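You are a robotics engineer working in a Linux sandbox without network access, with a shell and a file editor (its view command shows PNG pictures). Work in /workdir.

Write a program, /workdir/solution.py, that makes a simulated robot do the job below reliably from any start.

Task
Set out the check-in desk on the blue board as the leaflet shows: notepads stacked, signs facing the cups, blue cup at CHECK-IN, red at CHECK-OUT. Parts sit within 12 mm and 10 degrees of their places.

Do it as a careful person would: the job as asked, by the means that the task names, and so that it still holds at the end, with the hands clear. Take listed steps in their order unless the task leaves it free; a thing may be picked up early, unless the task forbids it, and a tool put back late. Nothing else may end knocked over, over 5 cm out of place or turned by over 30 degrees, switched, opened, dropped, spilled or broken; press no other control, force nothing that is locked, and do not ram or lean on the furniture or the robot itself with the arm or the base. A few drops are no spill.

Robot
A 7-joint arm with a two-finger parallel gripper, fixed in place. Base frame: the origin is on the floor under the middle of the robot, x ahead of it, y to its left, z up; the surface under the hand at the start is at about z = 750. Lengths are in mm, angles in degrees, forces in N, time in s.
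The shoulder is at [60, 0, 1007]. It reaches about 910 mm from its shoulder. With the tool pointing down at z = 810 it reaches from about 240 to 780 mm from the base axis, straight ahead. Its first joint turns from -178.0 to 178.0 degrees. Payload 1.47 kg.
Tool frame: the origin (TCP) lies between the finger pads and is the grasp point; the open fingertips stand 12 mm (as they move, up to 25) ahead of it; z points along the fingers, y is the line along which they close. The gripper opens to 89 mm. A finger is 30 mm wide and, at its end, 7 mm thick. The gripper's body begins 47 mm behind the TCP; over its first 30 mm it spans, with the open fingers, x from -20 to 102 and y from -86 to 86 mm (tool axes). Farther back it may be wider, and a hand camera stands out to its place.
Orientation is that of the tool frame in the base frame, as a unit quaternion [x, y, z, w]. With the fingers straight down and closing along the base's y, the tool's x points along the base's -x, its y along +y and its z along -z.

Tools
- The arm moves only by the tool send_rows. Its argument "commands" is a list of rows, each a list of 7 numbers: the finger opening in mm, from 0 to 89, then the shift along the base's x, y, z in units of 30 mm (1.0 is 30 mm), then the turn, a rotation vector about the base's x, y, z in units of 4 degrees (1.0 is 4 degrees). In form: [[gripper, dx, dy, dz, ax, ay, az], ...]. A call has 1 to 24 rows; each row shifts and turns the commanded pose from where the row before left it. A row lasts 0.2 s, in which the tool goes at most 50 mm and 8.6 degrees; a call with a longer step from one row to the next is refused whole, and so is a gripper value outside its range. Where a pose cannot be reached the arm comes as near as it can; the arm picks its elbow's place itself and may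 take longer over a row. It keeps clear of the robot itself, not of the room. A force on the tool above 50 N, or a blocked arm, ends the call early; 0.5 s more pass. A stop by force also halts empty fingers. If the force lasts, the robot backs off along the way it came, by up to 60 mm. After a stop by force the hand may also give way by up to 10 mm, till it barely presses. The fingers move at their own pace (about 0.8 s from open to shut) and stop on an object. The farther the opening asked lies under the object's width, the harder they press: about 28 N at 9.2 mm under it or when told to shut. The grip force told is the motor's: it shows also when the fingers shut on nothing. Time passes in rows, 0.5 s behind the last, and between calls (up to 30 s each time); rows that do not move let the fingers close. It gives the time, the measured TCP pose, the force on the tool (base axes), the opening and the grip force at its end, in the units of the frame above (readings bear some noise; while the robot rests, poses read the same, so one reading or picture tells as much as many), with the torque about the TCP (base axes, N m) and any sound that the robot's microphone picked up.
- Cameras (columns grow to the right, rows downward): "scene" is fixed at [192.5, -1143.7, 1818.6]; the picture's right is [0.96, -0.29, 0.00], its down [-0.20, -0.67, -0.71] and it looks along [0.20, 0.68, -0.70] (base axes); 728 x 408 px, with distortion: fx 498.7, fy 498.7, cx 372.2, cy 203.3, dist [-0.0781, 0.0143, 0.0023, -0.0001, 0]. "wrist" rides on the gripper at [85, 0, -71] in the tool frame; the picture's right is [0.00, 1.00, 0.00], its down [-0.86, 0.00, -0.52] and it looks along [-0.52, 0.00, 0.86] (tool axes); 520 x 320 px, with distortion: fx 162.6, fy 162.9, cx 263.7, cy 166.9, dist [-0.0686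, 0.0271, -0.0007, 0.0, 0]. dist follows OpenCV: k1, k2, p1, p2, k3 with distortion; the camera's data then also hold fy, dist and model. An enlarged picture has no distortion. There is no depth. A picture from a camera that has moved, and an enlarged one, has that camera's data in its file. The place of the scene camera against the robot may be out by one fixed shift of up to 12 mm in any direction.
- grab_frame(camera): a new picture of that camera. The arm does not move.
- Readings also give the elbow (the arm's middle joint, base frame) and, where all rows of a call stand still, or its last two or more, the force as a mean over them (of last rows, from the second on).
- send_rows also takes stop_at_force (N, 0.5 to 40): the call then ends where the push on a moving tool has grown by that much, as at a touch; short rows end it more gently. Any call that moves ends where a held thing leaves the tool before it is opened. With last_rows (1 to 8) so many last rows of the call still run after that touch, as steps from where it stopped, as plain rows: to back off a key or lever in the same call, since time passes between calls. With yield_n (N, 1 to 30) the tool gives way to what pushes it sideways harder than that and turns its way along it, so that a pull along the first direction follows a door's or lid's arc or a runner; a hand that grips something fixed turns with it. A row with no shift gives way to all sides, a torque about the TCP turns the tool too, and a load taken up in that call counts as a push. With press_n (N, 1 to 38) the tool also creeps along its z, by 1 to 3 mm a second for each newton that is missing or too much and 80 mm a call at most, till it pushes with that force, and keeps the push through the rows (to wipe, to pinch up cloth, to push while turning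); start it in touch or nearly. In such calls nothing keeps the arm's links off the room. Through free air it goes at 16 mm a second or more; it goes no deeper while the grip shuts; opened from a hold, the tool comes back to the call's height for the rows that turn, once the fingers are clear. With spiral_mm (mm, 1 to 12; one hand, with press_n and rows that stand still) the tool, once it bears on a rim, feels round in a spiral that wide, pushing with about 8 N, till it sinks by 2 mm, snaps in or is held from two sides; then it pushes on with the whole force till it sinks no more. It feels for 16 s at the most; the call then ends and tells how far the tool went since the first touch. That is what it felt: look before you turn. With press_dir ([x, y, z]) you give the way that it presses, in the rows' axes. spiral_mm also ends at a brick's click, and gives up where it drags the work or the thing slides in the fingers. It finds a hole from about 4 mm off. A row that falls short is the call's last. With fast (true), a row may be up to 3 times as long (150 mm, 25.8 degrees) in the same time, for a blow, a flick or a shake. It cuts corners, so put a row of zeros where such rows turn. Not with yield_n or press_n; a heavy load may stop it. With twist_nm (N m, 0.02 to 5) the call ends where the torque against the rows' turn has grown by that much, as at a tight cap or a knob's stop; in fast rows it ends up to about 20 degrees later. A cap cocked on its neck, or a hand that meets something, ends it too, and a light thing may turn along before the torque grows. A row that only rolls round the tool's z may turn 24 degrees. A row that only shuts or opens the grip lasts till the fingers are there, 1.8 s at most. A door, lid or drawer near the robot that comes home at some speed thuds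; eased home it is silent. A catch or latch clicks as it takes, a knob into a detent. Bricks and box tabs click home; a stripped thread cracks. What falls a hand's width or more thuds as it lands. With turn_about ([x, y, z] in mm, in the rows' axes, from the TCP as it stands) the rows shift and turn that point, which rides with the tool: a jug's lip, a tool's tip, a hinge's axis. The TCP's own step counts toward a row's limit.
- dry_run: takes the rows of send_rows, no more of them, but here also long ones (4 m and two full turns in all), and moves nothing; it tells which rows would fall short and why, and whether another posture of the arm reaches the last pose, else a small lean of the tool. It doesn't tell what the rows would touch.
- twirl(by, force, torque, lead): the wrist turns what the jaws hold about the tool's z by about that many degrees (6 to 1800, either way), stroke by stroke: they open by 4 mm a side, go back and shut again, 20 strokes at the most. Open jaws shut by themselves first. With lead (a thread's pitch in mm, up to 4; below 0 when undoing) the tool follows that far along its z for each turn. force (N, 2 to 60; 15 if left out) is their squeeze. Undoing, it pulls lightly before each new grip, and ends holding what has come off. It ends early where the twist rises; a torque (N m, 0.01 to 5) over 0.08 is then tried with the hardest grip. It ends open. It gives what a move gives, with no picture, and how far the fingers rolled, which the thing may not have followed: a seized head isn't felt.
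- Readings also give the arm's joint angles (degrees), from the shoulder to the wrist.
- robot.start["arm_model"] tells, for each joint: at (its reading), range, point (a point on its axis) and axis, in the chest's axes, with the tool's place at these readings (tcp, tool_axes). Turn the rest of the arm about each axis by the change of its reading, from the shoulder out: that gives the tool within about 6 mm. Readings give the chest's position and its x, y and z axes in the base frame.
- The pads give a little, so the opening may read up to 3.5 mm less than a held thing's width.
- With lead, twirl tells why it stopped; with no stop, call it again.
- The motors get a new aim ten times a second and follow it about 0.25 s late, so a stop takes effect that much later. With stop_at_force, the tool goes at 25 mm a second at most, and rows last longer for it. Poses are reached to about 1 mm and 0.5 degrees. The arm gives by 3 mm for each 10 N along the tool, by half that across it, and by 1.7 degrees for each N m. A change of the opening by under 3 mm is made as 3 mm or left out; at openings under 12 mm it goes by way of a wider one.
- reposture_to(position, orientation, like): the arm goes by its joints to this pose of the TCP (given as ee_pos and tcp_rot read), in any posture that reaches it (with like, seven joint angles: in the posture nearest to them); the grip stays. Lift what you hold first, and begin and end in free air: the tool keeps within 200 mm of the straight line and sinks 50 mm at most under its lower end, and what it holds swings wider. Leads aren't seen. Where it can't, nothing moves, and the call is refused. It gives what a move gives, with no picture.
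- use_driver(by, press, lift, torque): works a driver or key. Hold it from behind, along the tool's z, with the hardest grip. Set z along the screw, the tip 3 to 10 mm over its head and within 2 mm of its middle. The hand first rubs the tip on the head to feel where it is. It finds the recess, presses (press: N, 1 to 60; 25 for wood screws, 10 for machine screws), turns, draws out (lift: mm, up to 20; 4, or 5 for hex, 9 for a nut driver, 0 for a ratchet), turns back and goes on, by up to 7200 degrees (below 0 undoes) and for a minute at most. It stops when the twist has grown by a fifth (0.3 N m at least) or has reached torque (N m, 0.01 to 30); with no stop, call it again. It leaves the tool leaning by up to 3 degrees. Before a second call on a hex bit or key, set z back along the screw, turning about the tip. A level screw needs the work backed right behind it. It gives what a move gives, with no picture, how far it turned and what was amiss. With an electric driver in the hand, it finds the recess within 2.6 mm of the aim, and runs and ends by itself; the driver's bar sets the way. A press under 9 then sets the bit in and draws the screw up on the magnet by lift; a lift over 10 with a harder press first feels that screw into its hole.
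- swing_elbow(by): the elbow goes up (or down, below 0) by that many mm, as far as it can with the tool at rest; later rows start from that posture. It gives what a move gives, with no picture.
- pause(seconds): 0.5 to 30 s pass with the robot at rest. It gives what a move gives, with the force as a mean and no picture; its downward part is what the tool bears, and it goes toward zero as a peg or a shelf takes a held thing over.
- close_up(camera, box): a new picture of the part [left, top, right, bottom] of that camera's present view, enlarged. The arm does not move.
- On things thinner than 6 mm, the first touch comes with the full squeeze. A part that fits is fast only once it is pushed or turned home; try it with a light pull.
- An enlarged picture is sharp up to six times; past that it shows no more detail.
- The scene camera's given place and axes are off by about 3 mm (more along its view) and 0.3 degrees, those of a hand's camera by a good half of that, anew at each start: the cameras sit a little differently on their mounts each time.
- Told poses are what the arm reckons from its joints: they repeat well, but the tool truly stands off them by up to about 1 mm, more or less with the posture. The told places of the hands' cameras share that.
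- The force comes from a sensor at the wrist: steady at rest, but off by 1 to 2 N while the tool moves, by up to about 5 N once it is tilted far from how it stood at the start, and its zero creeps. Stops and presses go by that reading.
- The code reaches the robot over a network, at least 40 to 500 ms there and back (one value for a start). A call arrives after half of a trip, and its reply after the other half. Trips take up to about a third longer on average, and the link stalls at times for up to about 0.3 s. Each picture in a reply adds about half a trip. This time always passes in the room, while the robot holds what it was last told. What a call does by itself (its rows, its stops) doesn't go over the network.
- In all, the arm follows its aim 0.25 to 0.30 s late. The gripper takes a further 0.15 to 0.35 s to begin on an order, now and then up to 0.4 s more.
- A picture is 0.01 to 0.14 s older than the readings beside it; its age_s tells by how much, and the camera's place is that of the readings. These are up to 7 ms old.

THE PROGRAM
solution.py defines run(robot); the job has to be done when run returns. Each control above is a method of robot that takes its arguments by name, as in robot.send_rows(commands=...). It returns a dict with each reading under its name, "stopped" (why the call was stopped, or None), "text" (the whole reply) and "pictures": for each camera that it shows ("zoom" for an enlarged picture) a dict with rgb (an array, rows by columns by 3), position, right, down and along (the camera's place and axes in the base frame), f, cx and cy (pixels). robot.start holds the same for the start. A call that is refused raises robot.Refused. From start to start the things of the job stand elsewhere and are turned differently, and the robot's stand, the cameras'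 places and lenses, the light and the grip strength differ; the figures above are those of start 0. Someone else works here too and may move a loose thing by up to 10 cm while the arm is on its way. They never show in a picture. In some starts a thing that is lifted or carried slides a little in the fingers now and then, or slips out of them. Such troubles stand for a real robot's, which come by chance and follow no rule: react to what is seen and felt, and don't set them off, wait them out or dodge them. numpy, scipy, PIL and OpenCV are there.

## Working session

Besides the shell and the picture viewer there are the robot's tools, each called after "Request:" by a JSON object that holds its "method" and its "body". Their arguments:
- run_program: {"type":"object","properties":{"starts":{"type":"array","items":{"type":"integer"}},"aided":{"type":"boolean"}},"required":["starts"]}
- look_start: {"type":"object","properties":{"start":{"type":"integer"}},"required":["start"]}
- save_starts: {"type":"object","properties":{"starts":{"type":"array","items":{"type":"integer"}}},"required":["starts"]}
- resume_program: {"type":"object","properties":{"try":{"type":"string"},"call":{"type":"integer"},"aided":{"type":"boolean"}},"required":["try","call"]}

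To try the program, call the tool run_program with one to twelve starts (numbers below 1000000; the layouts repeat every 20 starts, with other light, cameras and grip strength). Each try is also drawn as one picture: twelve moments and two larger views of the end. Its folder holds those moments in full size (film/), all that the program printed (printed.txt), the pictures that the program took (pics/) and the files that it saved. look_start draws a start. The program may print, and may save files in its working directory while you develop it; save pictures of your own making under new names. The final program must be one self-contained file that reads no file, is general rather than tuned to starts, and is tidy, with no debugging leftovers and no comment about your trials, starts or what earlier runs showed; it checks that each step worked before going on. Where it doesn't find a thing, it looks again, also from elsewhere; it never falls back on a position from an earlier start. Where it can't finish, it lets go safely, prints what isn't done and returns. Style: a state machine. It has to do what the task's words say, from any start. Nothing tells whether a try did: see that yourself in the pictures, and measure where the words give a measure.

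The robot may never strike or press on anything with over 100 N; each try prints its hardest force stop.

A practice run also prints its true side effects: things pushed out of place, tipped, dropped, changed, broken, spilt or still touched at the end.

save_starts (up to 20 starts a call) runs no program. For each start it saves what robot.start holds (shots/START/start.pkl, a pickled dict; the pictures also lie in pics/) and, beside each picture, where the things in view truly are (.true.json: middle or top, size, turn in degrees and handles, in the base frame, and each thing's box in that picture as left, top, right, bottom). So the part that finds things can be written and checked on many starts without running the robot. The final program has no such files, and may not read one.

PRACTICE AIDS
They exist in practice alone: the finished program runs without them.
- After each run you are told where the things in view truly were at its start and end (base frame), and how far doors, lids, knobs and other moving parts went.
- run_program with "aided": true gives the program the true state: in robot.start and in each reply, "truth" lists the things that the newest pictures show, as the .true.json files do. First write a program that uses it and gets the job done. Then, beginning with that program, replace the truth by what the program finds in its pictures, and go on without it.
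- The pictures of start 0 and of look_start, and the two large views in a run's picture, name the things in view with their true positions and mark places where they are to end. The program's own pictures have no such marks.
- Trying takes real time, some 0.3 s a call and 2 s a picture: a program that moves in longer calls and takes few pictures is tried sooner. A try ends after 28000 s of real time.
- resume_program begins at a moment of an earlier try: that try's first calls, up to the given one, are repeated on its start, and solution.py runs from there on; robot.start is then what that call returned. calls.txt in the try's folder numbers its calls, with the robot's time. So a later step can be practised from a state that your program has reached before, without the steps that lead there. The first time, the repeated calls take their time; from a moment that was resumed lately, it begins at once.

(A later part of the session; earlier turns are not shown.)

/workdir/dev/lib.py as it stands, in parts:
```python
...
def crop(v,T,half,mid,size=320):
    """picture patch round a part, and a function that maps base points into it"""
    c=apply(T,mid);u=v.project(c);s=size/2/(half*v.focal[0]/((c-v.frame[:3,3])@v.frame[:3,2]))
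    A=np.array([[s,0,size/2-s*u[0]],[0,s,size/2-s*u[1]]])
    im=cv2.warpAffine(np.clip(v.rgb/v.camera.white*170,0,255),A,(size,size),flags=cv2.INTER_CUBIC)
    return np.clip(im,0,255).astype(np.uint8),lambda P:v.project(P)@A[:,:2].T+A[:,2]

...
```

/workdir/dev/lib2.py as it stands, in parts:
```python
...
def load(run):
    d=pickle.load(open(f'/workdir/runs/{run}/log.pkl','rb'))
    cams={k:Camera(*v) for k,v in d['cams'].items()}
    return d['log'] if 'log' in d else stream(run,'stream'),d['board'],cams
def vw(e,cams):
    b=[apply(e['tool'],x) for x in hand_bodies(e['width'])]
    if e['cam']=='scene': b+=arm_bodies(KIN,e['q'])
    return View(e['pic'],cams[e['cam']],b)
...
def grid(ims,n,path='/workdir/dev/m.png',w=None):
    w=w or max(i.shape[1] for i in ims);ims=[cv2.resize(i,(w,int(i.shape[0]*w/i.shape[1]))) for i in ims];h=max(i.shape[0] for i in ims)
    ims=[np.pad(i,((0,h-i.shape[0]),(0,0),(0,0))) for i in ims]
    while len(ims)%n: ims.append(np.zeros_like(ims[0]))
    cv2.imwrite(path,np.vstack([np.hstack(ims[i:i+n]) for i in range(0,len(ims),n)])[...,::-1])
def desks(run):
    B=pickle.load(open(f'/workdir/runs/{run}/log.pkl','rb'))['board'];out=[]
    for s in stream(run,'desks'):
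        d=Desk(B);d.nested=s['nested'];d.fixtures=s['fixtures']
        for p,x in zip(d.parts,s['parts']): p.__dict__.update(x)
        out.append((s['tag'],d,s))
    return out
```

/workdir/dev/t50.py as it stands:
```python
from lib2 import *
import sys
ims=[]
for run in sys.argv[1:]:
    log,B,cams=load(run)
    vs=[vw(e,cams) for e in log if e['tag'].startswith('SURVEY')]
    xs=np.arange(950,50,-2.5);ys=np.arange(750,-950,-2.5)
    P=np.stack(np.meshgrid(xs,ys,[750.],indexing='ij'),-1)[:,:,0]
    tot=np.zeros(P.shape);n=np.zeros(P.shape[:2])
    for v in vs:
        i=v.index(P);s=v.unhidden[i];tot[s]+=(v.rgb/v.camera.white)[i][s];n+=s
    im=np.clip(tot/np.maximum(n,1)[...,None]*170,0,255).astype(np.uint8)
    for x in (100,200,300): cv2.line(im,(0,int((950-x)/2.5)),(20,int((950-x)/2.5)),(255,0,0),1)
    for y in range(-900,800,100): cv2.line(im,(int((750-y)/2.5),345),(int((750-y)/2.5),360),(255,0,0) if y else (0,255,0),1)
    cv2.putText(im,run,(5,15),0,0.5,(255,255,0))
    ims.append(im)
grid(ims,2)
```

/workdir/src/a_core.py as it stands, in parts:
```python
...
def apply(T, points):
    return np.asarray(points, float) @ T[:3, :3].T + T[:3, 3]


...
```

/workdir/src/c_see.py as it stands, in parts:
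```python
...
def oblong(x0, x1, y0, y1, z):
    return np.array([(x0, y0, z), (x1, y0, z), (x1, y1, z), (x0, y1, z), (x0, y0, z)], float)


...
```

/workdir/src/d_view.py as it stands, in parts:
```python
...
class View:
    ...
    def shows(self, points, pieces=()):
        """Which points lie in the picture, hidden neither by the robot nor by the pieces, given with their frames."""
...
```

View /workdir/dev/m.png

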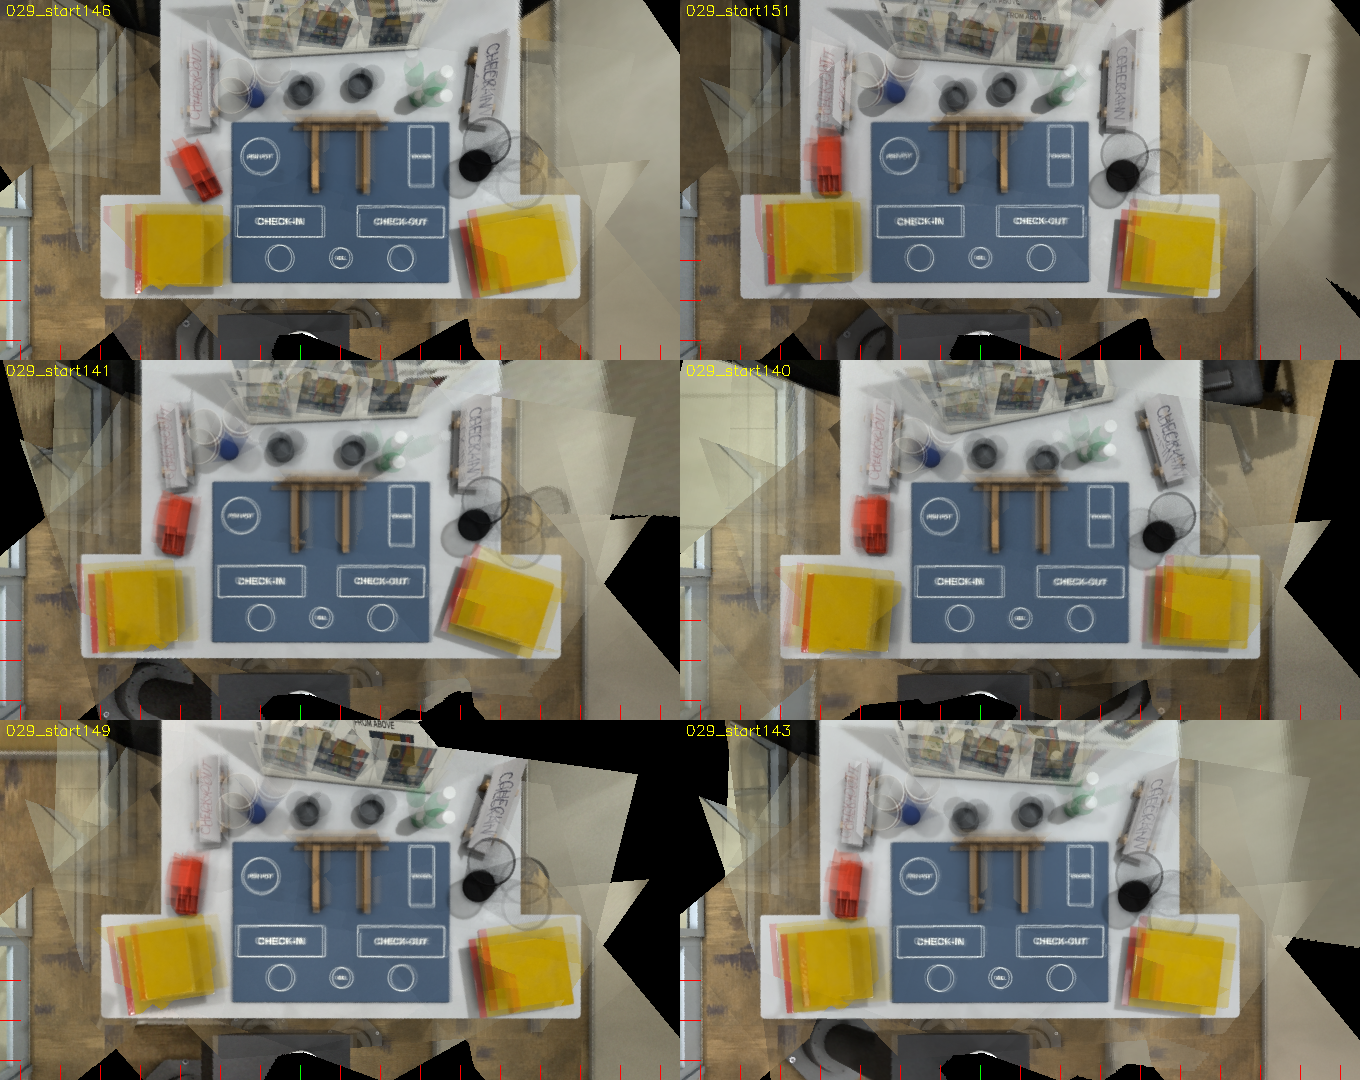

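```bash
cd /workdir; cp -r src old/src_1400; cat dev/drop.py dev/drop_3.py dev/drop_h.py; cat dev/x5.py; cat dev/mc.py; cat dev/lib.py; cat src/c_see.py
```

```text
# ---- practice only: let parts go during their first carry ----
DROP=dict(done=set(),left=None)
def PREPARE(job):
    rng=DROP['rng']=np.random.default_rng(int(job.robot.start['pictures']['scene']['rgb'].sum())%100000)
    DROP['names']=CHOOSE_DROPS(rng)
def SABOTAGE(robot,kw):
    job=H['job'];part=job.part
    if not H['state'].startswith('CARRY') or part.name not in DROP['names'] or part.fallen or np.linalg.norm((part.frame-job.plan.goal)[:2,3])<150: return None
    rows=kw['commands']
    if DROP['left'] is None:
        if len(rows)<6 or max(abs(r[1])+abs(r[2]) for r in rows)<0.01: return None
        DROP['left']=int(DROP['rng'].uniform(0.1,0.9)*H['waylen'])
    if DROP['left']>=len(rows)-1 and len(rows)==24: DROP['left']=max(DROP['left']-24,0);return None
    k=min(DROP['left'],len(rows)-2);DROP['left']=None;DROP['names'].remove(part.name)
    w=min(89,job.arm.width+(14 if part.kind!='notepad' else 40))
    k=min(k,19);rows=[r if i<k else [w]+r[1:] for i,r in enumerate(rows[:k+3])]
    out=robot.send_rows(commands=rows+[[w,0,0,0,0,0,0]]*2)
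    if part.kind in('notepad','sign'):
        a=Rotation.from_quat(out['tcp_rot']).as_matrix()[:,2]*-0.7
        out=robot.send_rows(commands=[[w,*a.tolist(),0,0,0]]*2)
    robot.pause(seconds=2)
    tr=[t for c in('wrist','scene') for t in robot.grab_frame(camera=c).get('truth',[]) if t['name']==TNAME[part.name] or(part.name=='blue cup' and t['name']=='red paper cup')]
    out=dict(robot.send_rows(commands=[[job.arm.opening,0,0,0,0,0,0]]*4))
    print('DROPPED',part.name,out['ee_pos'],{str((t['name'][:3],t['centre'],t['tilt'],t['foot_top_z'])) for t in tr if np.linalg.norm(np.subtract(t['centre'],out['ee_pos'])[:2])<300})
    out['stopped']='let go on purpose';return out
_lc=Planner.lowest_carry
def _lc2(*a):
    w=_lc(*a);H['waylen']=len(w) if w else 0;return w
Planner.lowest_carry=_lc2
def CHOOSE_DROPS(rng): return list(rng.choice([n for n,k,_ in LEAFLET if k!='notepad'],3,replace=False))
def CHOOSE_DROPS(rng): return ['CHECK-IN holder','CHECK-OUT holder']*2+list(rng.choice(['eraser','pen pot','hand gel','blue cup','CHECK-IN sign','CHECK-OUT sign'],1))

# ---- practice only: stop after the notepads, print where they truly lie ----
def _pads(job,tag):
    o=job.robot.r.grab_frame(camera='scene')
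    print('PADS',tag,job.part.name,job.arm.reading['ee_pos'],[(t['centre'],t['yaw'],t['tilt']) for t in o['truth'] if t['name']=='yellow notepad' and abs(t['centre'][1]-job.desk.board[1,3])<60])
def _wrap(name):
    f=getattr(Job,name)
    def g(job):
        if job.part.kind=='notepad': _pads(job,name)
        out=f(job)
        return State.FINISH if name=='verify' and job.part.name=='upper notepad' else out
    setattr(Job,name,g)
for _n in('set_down','push','verify'): _wrap(_n)
def PREPARE(job):
    for n in('pen pot','eraser'): LEAFLET.append(LEAFLET.pop(0))
"""python3 mc.py moved|fallen seed n [kinds] : planner coverage"""
from lib2 import *
import copy
S.DBG=lambda *a:None
P=Planner(KIN)
mode,seed,n=sys.argv[1],int(sys.argv[2]),int(sys.argv[3]);kinds=sys.argv[4].split(',') if len(sys.argv)>4 else None
RUNS=[os.path.basename(d) for d in sorted(glob.glob('/workdir/runs/02[03]_start*'))]
def fresh(run,name,rng):
    d=desks(run)[0][1]
    if not all(p.located for p in d.parts): return None
    d.fixtures=[f for f in d.fixtures if f[0]!='leaflet']
    leaf=flat(rng.uniform(800,815),d.board[1,3]+rng.uniform(-25,25),750,rng.uniform(-11,11))
    if hasattr(d,'leaflet'): d.leaflet=leaf
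    for p in d.parts:
        if p.name==name: return d,p,leaf
        d.note(p,d.target(p));p.taken=True
        if p is d.red: d.nested=False
def free(d,p,T,leaf,gap):
    hull=hull_points(p.kind)
    if (apply(inverse(leaf),apply(T,hull[:,:3]))@[1,0,-0.5]).max()>-gap: return False
    th=[o for o in d.obstacles(d.moving_with(p)) if o[0] not in GROUND+('screen','leaflet')]
    return clearance(th,[shift(0,0,z)@T for z in(0,15,30,60)],hull).min()>gap
def ground(d,p,T):
    b=apply(inverse(d.board),apply(T,hull_points(p.kind)[:,:3]))
    return 756 if (np.abs(b[:,:2])<(200,270)).all(1).mean()>0.3 else 750
def sample(i):
    rng=np.random.default_rng([seed,i])
    names=[n for n,k,_ in LEAFLET if k not in('notepad','sign') and not(mode=='moved' and n=='red cup') and (not kinds or k in kinds)]
    name=names[rng.integers(len(names))]
    while True:
        run=RUNS[rng.integers(len(RUNS))];r=fresh(run,name,rng)
        if r: break
    d,p,leaf=r
    for _ in range(500):
        if mode=='moved':
            a,l=rng.uniform(0,2*np.pi),rng.uniform(40,100);T=shift(l*np.cos(a),l*np.sin(a))@p.frame;T[2,3]=ground(d,p,T)
            if free(d,p,T,leaf,6): break
        else:
            if p is d.red: d.nested=False
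            xy=(p.frame+(p.place-p.frame)*rng.uniform(0,1))[:2,3]+rng.normal(0,45,2)
            att=turn('z',rng.uniform(0,360))@(turn('y',{'cup':82.5,'holder':85.5,'pot':86,'gel':90}[p.kind]) if p.kind in ROUND else turn('x',rng.choice([0,90,-90])))
            T=shift(*xy,750)@resting(d.look(p),att);T[2,3]+=ground(d,p,T)-750
            if xy[0]>250 and free(d,p,T,leaf,0): break
    p.taken=mode!='moved';d.note(p,T)
    return run,d,p,leaf
def chain(d,p):
    steps=[]
    for k in range(5):
        q=d.blocker(p) or p
        pl=P.next_move(d,q)
        if not pl: return False,steps
        steps.append((round(pl.cost),round(tilt_of(pl.goal))));d.note(q,pl.goal)
        if p.is_home(): return True,steps
    return False,steps
if __name__=='__main__':
    bad=0;only=[int(x) for x in sys.argv[5].split(',')] if len(sys.argv)>5 else range(n);stat={}
    for i in only:
        run,d,p,leaf=sample(i);T=p.frame.copy();t0=time.time();ok,steps=chain(d,p)
        s=stat.setdefault(p.kind,[0,0]);s[0]+=not ok;s[1]+=1
        if not ok or len(only)<n: print(i,run[-3:],p.name,'ok' if ok else 'FAIL',apply(inverse(d.board),apply(T,middle_of(d.look(p)))).round(),'y0',round(d.board[1,3]),'tilt',round(tilt_of(T)),'axis',round(np.degrees(np.arctan2(T[1,2],T[0,2]))),steps,round(time.time()-t0),flush=True)
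    print(mode,stat)
import sys,glob,os,pickle,time,types,numpy as np,cv2
from logs import log,NAMES,tframe
from mont import mont
np.set_printoptions(suppress=True,linewidth=200)
S=types.ModuleType('S');sys.modules['S']=S;S.DBG=print
for f in sorted(glob.glob('/workdir/src/[a-g]_*.py')): exec(compile(open(f).read(),f,'exec'),S.__dict__)
globals().update({k:v for k,v in S.__dict__.items() if not k.startswith('__')})
RUNS=[os.path.basename(d) for d in sorted(glob.glob('/workdir/runs/01[01]_*'))]
KIN=Kinematics(pickle.load(open('/workdir/shots/0/start.pkl','rb')))
def is_scene(e): return e['pic']['rgb'].shape[1]>600
def mkview(e,cams):
    parts=[apply(e['tool'],b) for b in hand_bodies(e['width'])]
    if is_scene(e):
        q=KIN.postures(e['tool'])
        if len(q): parts+=S.arm_bodies(KIN,q[np.abs(q[:,4]).argmin()]) if hasattr(S,'arm_bodies') else []
    return View(e['pic'],cams['scene' if is_scene(e) else 'wrist'],parts)
def true_board(L):
    b=[t for e in L for t in e['truth'] if t['name']=='desk board'][0]['centre'];return flat(b[0],b[1],756,0)
def newcams(): return {k:Camera(np.eye(4),np.full(3,132,np.float32)) for k in('wrist','scene')}
def truecams(d,L):
    C=pickle.load(open('/workdir/dev/truecal.pkl','rb'))[d];cams=newcams();B=true_board(L)
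    for k in cams:
        cams[k].correction=small_move(C[k])
    ring_=apply(B,[[x,y,-6] for x in np.arange(-200,230,10) for y in(-285,285)]+[[x,y,-6] for y in np.arange(-270,270,10) for x in(-215,220)])
    for k in cams:
        vals=[]
        for e in L[:20]:
            if is_scene(e)==(k=='scene'):
                v=mkview(e,cams);vals.append(v.rgb[v.index(ring_)][v.shows(ring_)])
        cams[k].white=np.median(np.vstack(vals),0).astype(np.float32)
    return cams
def crop(v,T,half,mid,size=320):
    """picture patch round a part, and a function that maps base points into it"""
    c=apply(T,mid);u=v.project(c);s=size/2/(half*v.focal[0]/((c-v.frame[:3,3])@v.frame[:3,2]))
    A=np.array([[s,0,size/2-s*u[0]],[0,s,size/2-s*u[1]]])
    im=cv2.warpAffine(np.clip(v.rgb/v.camera.white*170,0,255),A,(size,size),flags=cv2.INTER_CUBIC)
    return np.clip(im,0,255).astype(np.uint8),lambda P:v.project(P)@A[:,:2].T+A[:,2]

LOOKOF={'mesh pen pot':'pot','whiteboard eraser':'eraser','yellow notepad':'notepad','hand gel':'gel','check-in sign':'CHECK-IN sign','check-out sign':'CHECK-OUT sign','cup holder':'holder','blue paper cup':'blue cup','red paper cup':'red cup'}
def things(entries):
    D={}
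    for e in entries:
        for t in e['truth']:
            if t['name'] in LOOKOF and not any(k[0]==t['name'] and np.linalg.norm(np.subtract(k[1],t['centre']))<4 for k in D): D[(t['name'],tuple(t['centre']))]=t
    out=[(LOOKOF[t['name']],tframe(t),t) for t in D.values()]
    b=[o for o in out if o[0]=='blue cup'];r=[o for o in out if o[0]=='red cup']
    if b and r and np.linalg.norm((b[0][1]-r[0][1])[:3,3])<12: out=[o for o in out if 'cup' not in o[0]]+[('nested blue cup',b[0][1],b[0][2])]
    return out
def err(T,G,k):
    d=(T-G)[:3,3];return np.r_[d,0 if k in('pot','holder','gel') or 'cup' in k else wrap(yaw_of(T)-yaw_of(G))]
def pieces(th,skip): return [(p,o[1]) for o in th if o is not skip and o[0]!='pot' for p in LOOKS[o[0]]]
def draw(v,k,T,half=None,size=320,others=()):
    look=LOOKS[k];m=middle_of(look);half=half or 1.25*max(np.linalg.norm(p.corners-m,axis=1).max() for p in look)
    im,f=crop(v,T,half,m,size);tr,_=trace_part(v,look,T,4,list(others))
    if tr:
        fits=(tr.strengths*np.exp(-.5*(tr.places/np.maximum(tr.scale,.8)[:,None])**2)).max(1)
        for u,s in zip(f(tr.points),fits): cv2.circle(im,tuple(u.round().astype(int).tolist()),1,(255,0,255) if s<.25 else (0,255,0),-1)
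    return im


# --------------------------------------------------------------------------
# How the parts look
# --------------------------------------------------------------------------

STEP, DARK_LINE, BRIGHT_LINE = 0, -1, 1
UP = (0, 0, 1)


def ring(radius, z, x=0.0, y=0.0):
    a = np.radians(np.arange(0, 361, 10))
    return np.stack([x + radius * np.cos(a), y + radius * np.sin(a), np.full_like(a, z)], 1)


def oblong(x0, x1, y0, y1, z):
    return np.array([(x0, y0, z), (x1, y0, z), (x1, y1, z), (x0, y1, z), (x0, y0, z)], float)


def lathe(*profile):
    return np.vstack([ring(radius, z)[:-1] for radius, z in profile])


def extrusion(half_width, *profile):
    return np.array([(x, y, z) for x, z in profile for y in (-half_width, half_width)], float)


def strokes(starts, ends, normals, others, sort, spacing=5.0):
    """Samples along segments, as rows: point, direction, the normals on both sides, sort and length."""
    lengths = np.linalg.norm(ends - starts, axis=1)
    counts = np.ceil(lengths / spacing).astype(int)
    i = np.repeat(np.arange(len(starts)), counts)
    t = np.concatenate([(np.arange(n) + 0.5) / n for n in counts])[:, None]
    return np.column_stack([starts[i] + t * (ends - starts)[i], (ends - starts)[i] / lengths[i, None],
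                            normals[i], others[i], np.full(len(i), sort), (lengths / counts)[i]])


def mark(points, normal, sort, spacing=5.0):
    """A line on a surface; without a normal it runs round the part's axis."""
    points = np.asarray(points, float)
    normals = (points[1:] + points[:-1]) * [1, 1, 0] if normal is None else np.tile(normal, (len(points) - 1, 1))
    normals = normals / np.linalg.norm(normals, axis=1, keepdims=True)
    return strokes(points[:-1], points[1:], normals, normals, sort, spacing)


class Piece:
    """A convex piece of a part: its edges, the marks on it and the colours of spots on its faces."""

    def __init__(self, corners, paint, marks=(), outline=1.0):
        hull = ConvexHull(corners)
        self.corners = corners[hull.vertices]
        self.planes = np.unique(hull.equations.round(4), axis=0)
        normals = hull.equations[:, :3]
        face, k = np.nonzero(hull.neighbors > np.arange(len(normals))[:, None])
        other = hull.neighbors[face, k]
        starts, ends = (corners[hull.simplices[face, (k + i) % 3]] for i in (1, 2))
        bent = ((normals[face] * normals[other]).sum(1) < 0.9999) & (np.linalg.norm(ends - starts, axis=1) > 0.9)
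        self.edges = strokes(starts[bent], ends[bent], normals[face[bent]], normals[other[bent]], STEP)
        self.edges[:, 13] *= outline
        self.marks = np.vstack([np.zeros((0, 14)), *marks])
        triangles = corners[hull.simplices]
        areas = np.linalg.norm(np.cross(triangles[:, 1] - triangles[:, 0], triangles[:, 2] - triangles[:, 0]), axis=1)
        random = np.random.default_rng(0)
        chosen = random.choice(len(areas), 700, p=areas / areas.sum())
        spots = (random.dirichlet([1, 1, 1], len(chosen))[..., None] * triangles[chosen]).sum(1)
        colours = np.array([paint(*spot, *normal) or "" for spot, normal in zip(spots, normals[chosen])])
        self.spots, self.normals, self.colours = (a[colours != ""] for a in (spots, normals[chosen], colours))

    def lines(self, eye):
        """The samples of edges and marks that show from the eye."""
        def facing(rows, column):
            sight = eye - rows[:, :3]
            return (rows[:, column:column + 3] * sight).sum(1) / np.linalg.norm(sight, axis=1)

        outline = (facing(self.edges, 6) > 0) != (facing(self.edges, 9) > 0)
        return np.vstack([self.edges[outline], self.marks[facing(self.marks, 6) > 0.2]])

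    def hides(self, eye, points):
        """Which points lie behind this piece as seen from the eye."""
        height = points @ self.planes[:, :3].T + self.planes[:, 3] + 0.2
        rate = (eye - points) @ self.planes[:, :3].T + 1e-9
        crossing = -height / rate
        return np.where(rate < 0, crossing, 0).max(1, initial=0.01) < np.where(rate > 0, crossing, 1).min(1)


GLYPHS = {
    "C": [[(.92, .9), (.55, 1), (.15, .82), (0, .45), (.15, .12), (.55, 0), (1, .15)]],
    "H": [[(0, 0), (0, 1)], [(1, 0), (1, 1)], [(.1, .52), (.9, .52)]],
    "E": [[(1, 1), (0, 1), (0, 0), (1, 0)], [(.1, .52), (.8, .52)]],
    "K": [[(0, 0), (0, 1)], [(.9, 1), (.2, .52), (1, 0)]],
    "-": [[(0, .42), (1, .42)]],
    "I": [[(0, 0), (0, 1)]],
    "N": [[(0, 0), (0, 1), (1, 0), (1, 1)]],
    "O": [[(.5, 1), (.15, .85), (0, .5), (.15, .15), (.5, 0), (.85, .15), (1, .5), (.85, .85), (.5, 1)]],
    "U": [[(0, 1), (0, .3), (.2, .03), (.5, 0), (.85, .2), (1, .6), (1, 1)]],
    "T": [[(0, 1), (1, 1)], [(.5, 0), (.5, .9)]],
}


def sign_look(text, ink, spans, low, high):
    """A folded card; the letters stand between `low` and `high` on its face, each over its span."""
    face = shift(-SIGN_DEPTH / 2) @ turn("y", SIGN_LEAN)
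    front = -face[:3, 0]
    letters = [mark(apply(face, [(0, -left - u * (right - left), low + v * (high - low)) for u, v in stroke]), front, DARK_LINE, 4)
               for letter, (left, right) in zip(text, spans) for stroke in GLYPHS[letter]]

    def paint(x, y, z, nx, ny, nz):
        beyond = max(abs(z / face[2, 2] - (low + high) / 2) - (high - low) / 2, abs(y) - 70)
        return "white" if nz < 0 or beyond > 9 else ink if beyond < -2 else None

    def plate(length):
        return extrusion(SIGN_WIDTH / 2, (0, 0), (0, length), (0.7, length), (0.7, 0))

    fold = mark(apply(face, [(0, -SIGN_WIDTH / 2, 0), (0, SIGN_WIDTH / 2, 0)]), front, STEP) * ([1] * 13 + [0.4])
    plates = [Piece(apply(face, plate(SIGN_FACE)), paint, letters + [fold], outline=0.4),
              Piece(apply(shift(SIGN_DEPTH / 2) @ turn("y", -90), plate(SIGN_DEPTH)), lambda x, *spot: "white" if x > 0 else None,
                    outline=0.4)]
    for piece in plates:   # from within, the fold is no edge
        piece.edges = piece.edges[piece.edges[:, 0] > 1.5 - SIGN_DEPTH / 2]
    return plates


def cup_look(colour, foot, rim):
    """A cup, or one cup in another."""
    return [Piece(lathe((23.5, foot), (33.6, foot + 78)), lambda x, y, z, *normal: colour if foot < z < foot + 72 else None),
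            Piece(lathe((35.8, foot + 78.5), (35.8, rim), (35, rim + 0.8)), lambda *spot: None,
                  [mark(ring(34.75, rim - 0.3), UP, BRIGHT_LINE), mark(ring(33.5, rim), UP, STEP)])]


def eraser_paint(x, y, z, nx, ny, nz):
    return "dark" if (nz > 0.9 and -50 < x < -30 and 4 < abs(y) < 20) or nz < -0.9 else "red" if z > 7 and x > -22 else None


def gel_paint(x, y, z, nx, ny, nz):
    return "white" if 28 < z < 52 else "green" if 0 < z < 21 or 59 < z < 83 else None


def holder_paint(x, y, z, nx, ny, nz):
    return "dull" if nz > 0.9 else "grey" if nz > -0.9 else None


def notepad_paint(x, y, z, nx, ny, nz):
    return None if nz < 0.9 else "yellow" if y < 86 else "red" if y > 93 else None


LOOKS = {
    "pot": [Piece(lathe((39, 0), (45.5, 97), (45.5, 100)), lambda *spot: None, [mark(ring(43, 98.5), UP, DARK_LINE)], 0.5),
            Piece(lathe((38, 0), (38, 2)), lambda *spot: "black", outline=0.5)],
    "eraser": [Piece(extrusion(26, (-68, 3), (-69, 21), (-55, 33), (-25, 38), (28, 38), (69, 33), (69, 3)), eraser_paint,
                     [mark([(-26, -22, 38), (-26, 22, 38)], UP, STEP), mark([(-28, 0, 37), (-55, 0, 31)], UP, BRIGHT_LINE)])],
    "notepad": [Piece(extrusion(PAD_WIDTH / 2, *itertools.product((-PAD_DEPTH / 2, PAD_DEPTH / 2), (0, PAD_THICKNESS))), notepad_paint,
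                      [mark([(-PAD_DEPTH / 2, 90, PAD_THICKNESS), (PAD_DEPTH / 2, 90, PAD_THICKNESS)], UP, STEP)])],
    "CHECK-IN sign": sign_look("CHECK-IN", "dark ink", [(-70.5, -52), (-47.5, -32.5), (-26, -13), (-10.5, 8), (13, 27.5), (30, 40),
                                            (45.7, 45.7), (53.7, 69.3)], 17.8, 38.7),
    "CHECK-OUT sign": sign_look("CHECK-OUT", "red ink", [(-71.2, -56.7), (-52.2, -41), (-35.5, -24), (-22.5, -7), (-3, 8.5), (10.2, 19.2),
                                              (22.7, 38.7), (43, 55), (57.5, 72)], 19, 35.5),
    "holder": [Piece(lathe((27.5, 0), (30, 31)), holder_paint, [mark(ring(28.3, 31), UP, STEP)])],
    "blue cup": cup_look("blue", 0, 80),
    "red cup": cup_look("red", 0, 80),
    "nested blue cup": cup_look("blue", 0, 80 + NESTING),
    "nested red cup": cup_look("blue", -NESTING, 80),
    "gel": [Piece(lathe((19, 0), (20.5, 3), (20.5, 73), (18.5, 79), (12, 86)), gel_paint,
                  [mark(ring(20.7, z), None, STEP) for z in (24.5, 55)]),
            Piece(lathe((12.3, 86), (12.3, 104)), lambda x, y, z, *normal: "white" if z < 104 else None,
                  [mark(ring(12, 104), UP, STEP)])],
}
```

```bash
cd /workdir/dev; cat > t51.py <<'E'
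from lib2 import *
log,B,cams=load('029_start151')
D=desks('029_start151')[0][1]
vs=[vw(e,cams) for e in log if e['tag'].startswith('INSPECT')]
ims=[]
for k,T in D.fixtures:
    if k!='notepad rest': continue
    for v in vs:
        P=apply(T,oblong(-60,60,-68,68,0))
        if v.shows(P).all():
            im,f=crop(v,T,130,(0,0,-15),330)
            for y in(-68,52):
                cv2.polylines(im,[f(apply(T,oblong(-60,60,y,y+16,0))).round().astype(np.int32)],False,(255,0,0),1)
            ims.append(im)
grid(ims[:8],4)
E
OMP_NUM_THREADS=1 python3 t51.py; grep -h -A12 '"notepad rest"' ../shots/0/pics/*.true.json | head -40
```

```text
{"time_s": 0.0, "things": [{"name": "mesh pen pot", "centre": [509.0, -446.0, 800.0], "size": [91.0, 91.0, 100.0], "yaw": -98.0, "tilt": 0, "foot_top_z": [750.0, 850.0], "box": [397, 252, 435, 304]}, {"name": "whiteboard eraser", "centre": [535.0, 257.0, 769.0], "size": [139.0, 52.0, 38.0], "yaw": -2.0, "tilt": 0, "foot_top_z": [750.0, 788.0], "box": [332, 119, 374, 140]}, {"name": "yellow notepad", "centre": [321.0, 317.0, 792.0], "size": [210.0, 177.0, 5.0], "yaw": -95.0, "tilt": 0, "foot_top_z": [790.0, 795.0], "box": [265, 138, 318, 147]}, {"name": "yellow notepad", "centre": [335.0, -530.0, 792.0], "size": [210.0, 177.0, 5.0], "yaw": -93.0, "tilt": 0, "foot_top_z": [790.0, 795.0], "box": [317, 319, 406, 375]}, {"name": "hand gel", "centre": [714.0, -262.0, 802.0], "size": [42.0, 42.0, 104.0], "yaw": -98.0, "tilt": 0, "foot_top_z": [750.0, 854.0], "box": [451, 196, 469, 229]}, {"name": "check-in sign", "centre": [737.0, -454.0, 770.0], "size": [206.0, 67.0, 1.0], "yaw": -163.0, "tilt": 0, "foot_top_z": [770.0, 771.0], "box": [458, 245, 532, 294]}, {"name": "check-out sign", "centre": [729.0, 240.0, 770.0], "size": [206.0, 67.0, 1.0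], "yaw": -4.0, "tilt": 0, "foot_top_z": [770.0, 771.0]}, {"name": "cup holder", "centre": [708.0, -15.0, 765.0], "size": [60.0, 60.0, 31.0], "yaw": -86.0, "tilt": 0, "foot_top_z": [750.0, 781.0], "box": [417, 158, 436, 177]}, {"name": "blue paper cup", "centre": [706.0, 123.0, 790.0], "size": [68.0, 68.0, 80.0], "yaw": -89.0, "tilt": 0, "foot_top_z": [750.0, 830.0], "box": [402, 128, 422, 151]}, {"name": "cup holder", "centre": [692.0, -160.0, 765.0], "size": [60.0, 60.0, 31.0], "yaw": -92.0, "tilt": 0, "foot_top_z": [750.0, 781.0], "box": [429, 189, 449, 209]}, {"name": "red paper cup", "centre": [706.0, 123.0, 798.0], "size": [68.0, 68.0, 80.0], "yaw": -89.0, "tilt": 0, "foot_top_z": [758.0, 838.0], "box": [402, 120, 423, 134]}, {"name": "left notepad cover", "centre": [321.0, 316.0, 795.0], "handles": [[312.0, 213.0, 796.0]], "moves": "turns", "axis": [-1.0, 0.08, 0.0], "pivot": [329.0, 422.0, 795.0], "now": -0.0, "shut_open": [0.0, 182.0], "box": [262, 104, 318, 145]}, {"name": "notepad rest", "centre": [321.0, 317.0, 770.0], "size": [136.0, 120.0, 40.0], "yaw": -95.0, "tilt": 0, "foot_top_z": [750.0, 790.0], "box": [275, 140, 309, 147]}]}
--
{"time_s": 0.0, "things": [{"name": "mesh pen pot", "centre": [509.0, -446.0, 800.0], "size": [91.0, 91.0, 100.0], "yaw": -98.0, "tilt": 0, "foot_top_z": [750.0, 850.0], "box": [-204, 192, 25, 272]}, {"name": "whiteboard eraser", "centre": [535.0, 257.0, 769.0], "size": [139.0, 52.0, 38.0], "yaw": -2.0, "tilt": 0, "foot_top_z": [750.0, 788.0], "box": [246, 191, 266, 234]}, {"name": "yellow notepad", "centre": [321.0, 317.0, 792.0], "size": [210.0, 177.0, 5.0], "yaw": -95.0, "tilt": 0, "foot_top_z": [790.0, 795.0], "box": [229, 92, 342, 103]}, {"name": "yellow notepad", "centre": [335.0, -530.0, 792.0], "size": [210.0, 177.0, 5.0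], "yaw": -93.0, "tilt": 0, "foot_top_z": [790.0, 795.0], "box": [-339, 90, -75, 203]}, {"name": "hand gel", "centre": [714.0, -262.0, 802.0], "size": [42.0, 42.0, 104.0], "yaw": -98.0, "tilt": 0, "foot_top_z": [750.0, 854.0], "box": [78, 242, 119, 279]}, {"name": "check-in sign", "centre": [737.0, -454.0, 770.0], "size": [206.0, 67.0, 1.0], "yaw": -163.0, "tilt": 0, "foot_top_z": [770.0, 771.0], "box": [3, 234, 81, 268]}, {"name": "check-out sign", "centre": [729.0, 240.0, 770.0], "size": [206.0, 67.0, 1.0], "yaw": -4.0, "tilt": 0, "foot_top_z": [770.0, 771.0], "box": [242, 235, 265, 270]}, {"name": "cup holder", "centre": [708.0, -15.0, 765.0], "size": [60.0, 60.0, 31.0], "yaw": -86.0, "tilt": 0, "foot_top_z": [750.0, 781.0]}, {"name": "blue paper cup", "centre": [706.0, 123.0, 790.0], "size": [68.0, 68.0, 80.0], "yaw": -89.0, "tilt": 0, "foot_top_z": [750.0, 830.0], "box": [201, 240, 226, 270]}, {"name": "cup holder", "centre": [692.0, -160.0, 765.0], "size": [60.0, 60.0, 31.0], "yaw": -92.0, "tilt": 0, "foot_top_z": [750.0, 781.0], "box": [123, 243, 146, 254]}, {"name": "red paper cup", "centre": [706.0, 123.0, 798.0], "size": [68.0, 68.0, 80.0], "yaw": -89.0, "tilt": 0, "foot_top_z": [758.0, 838.0], "box": [200, 262, 225, 276]}, {"name": "left notepad cover", "centre": [321.0, 316.0, 795.0], "handles": [[312.0, 213.0, 796.0]], "moves": "turns", "axis": [-1.0, 0.08, 0.0], "pivot": [329.0, 422.0, 795.0], "now": -0.0, "shut_open": [0.0, 182.0], "box": [229, 93, 353, 186]}, {"name": "notepad rest", "centre": [321.0, 317.0, 770.0], "size": [136.0, 120.0, 40.0], "yaw": -95.0, "tilt": 0, "foot_top_z": [750.0, 790.0]}]}
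```

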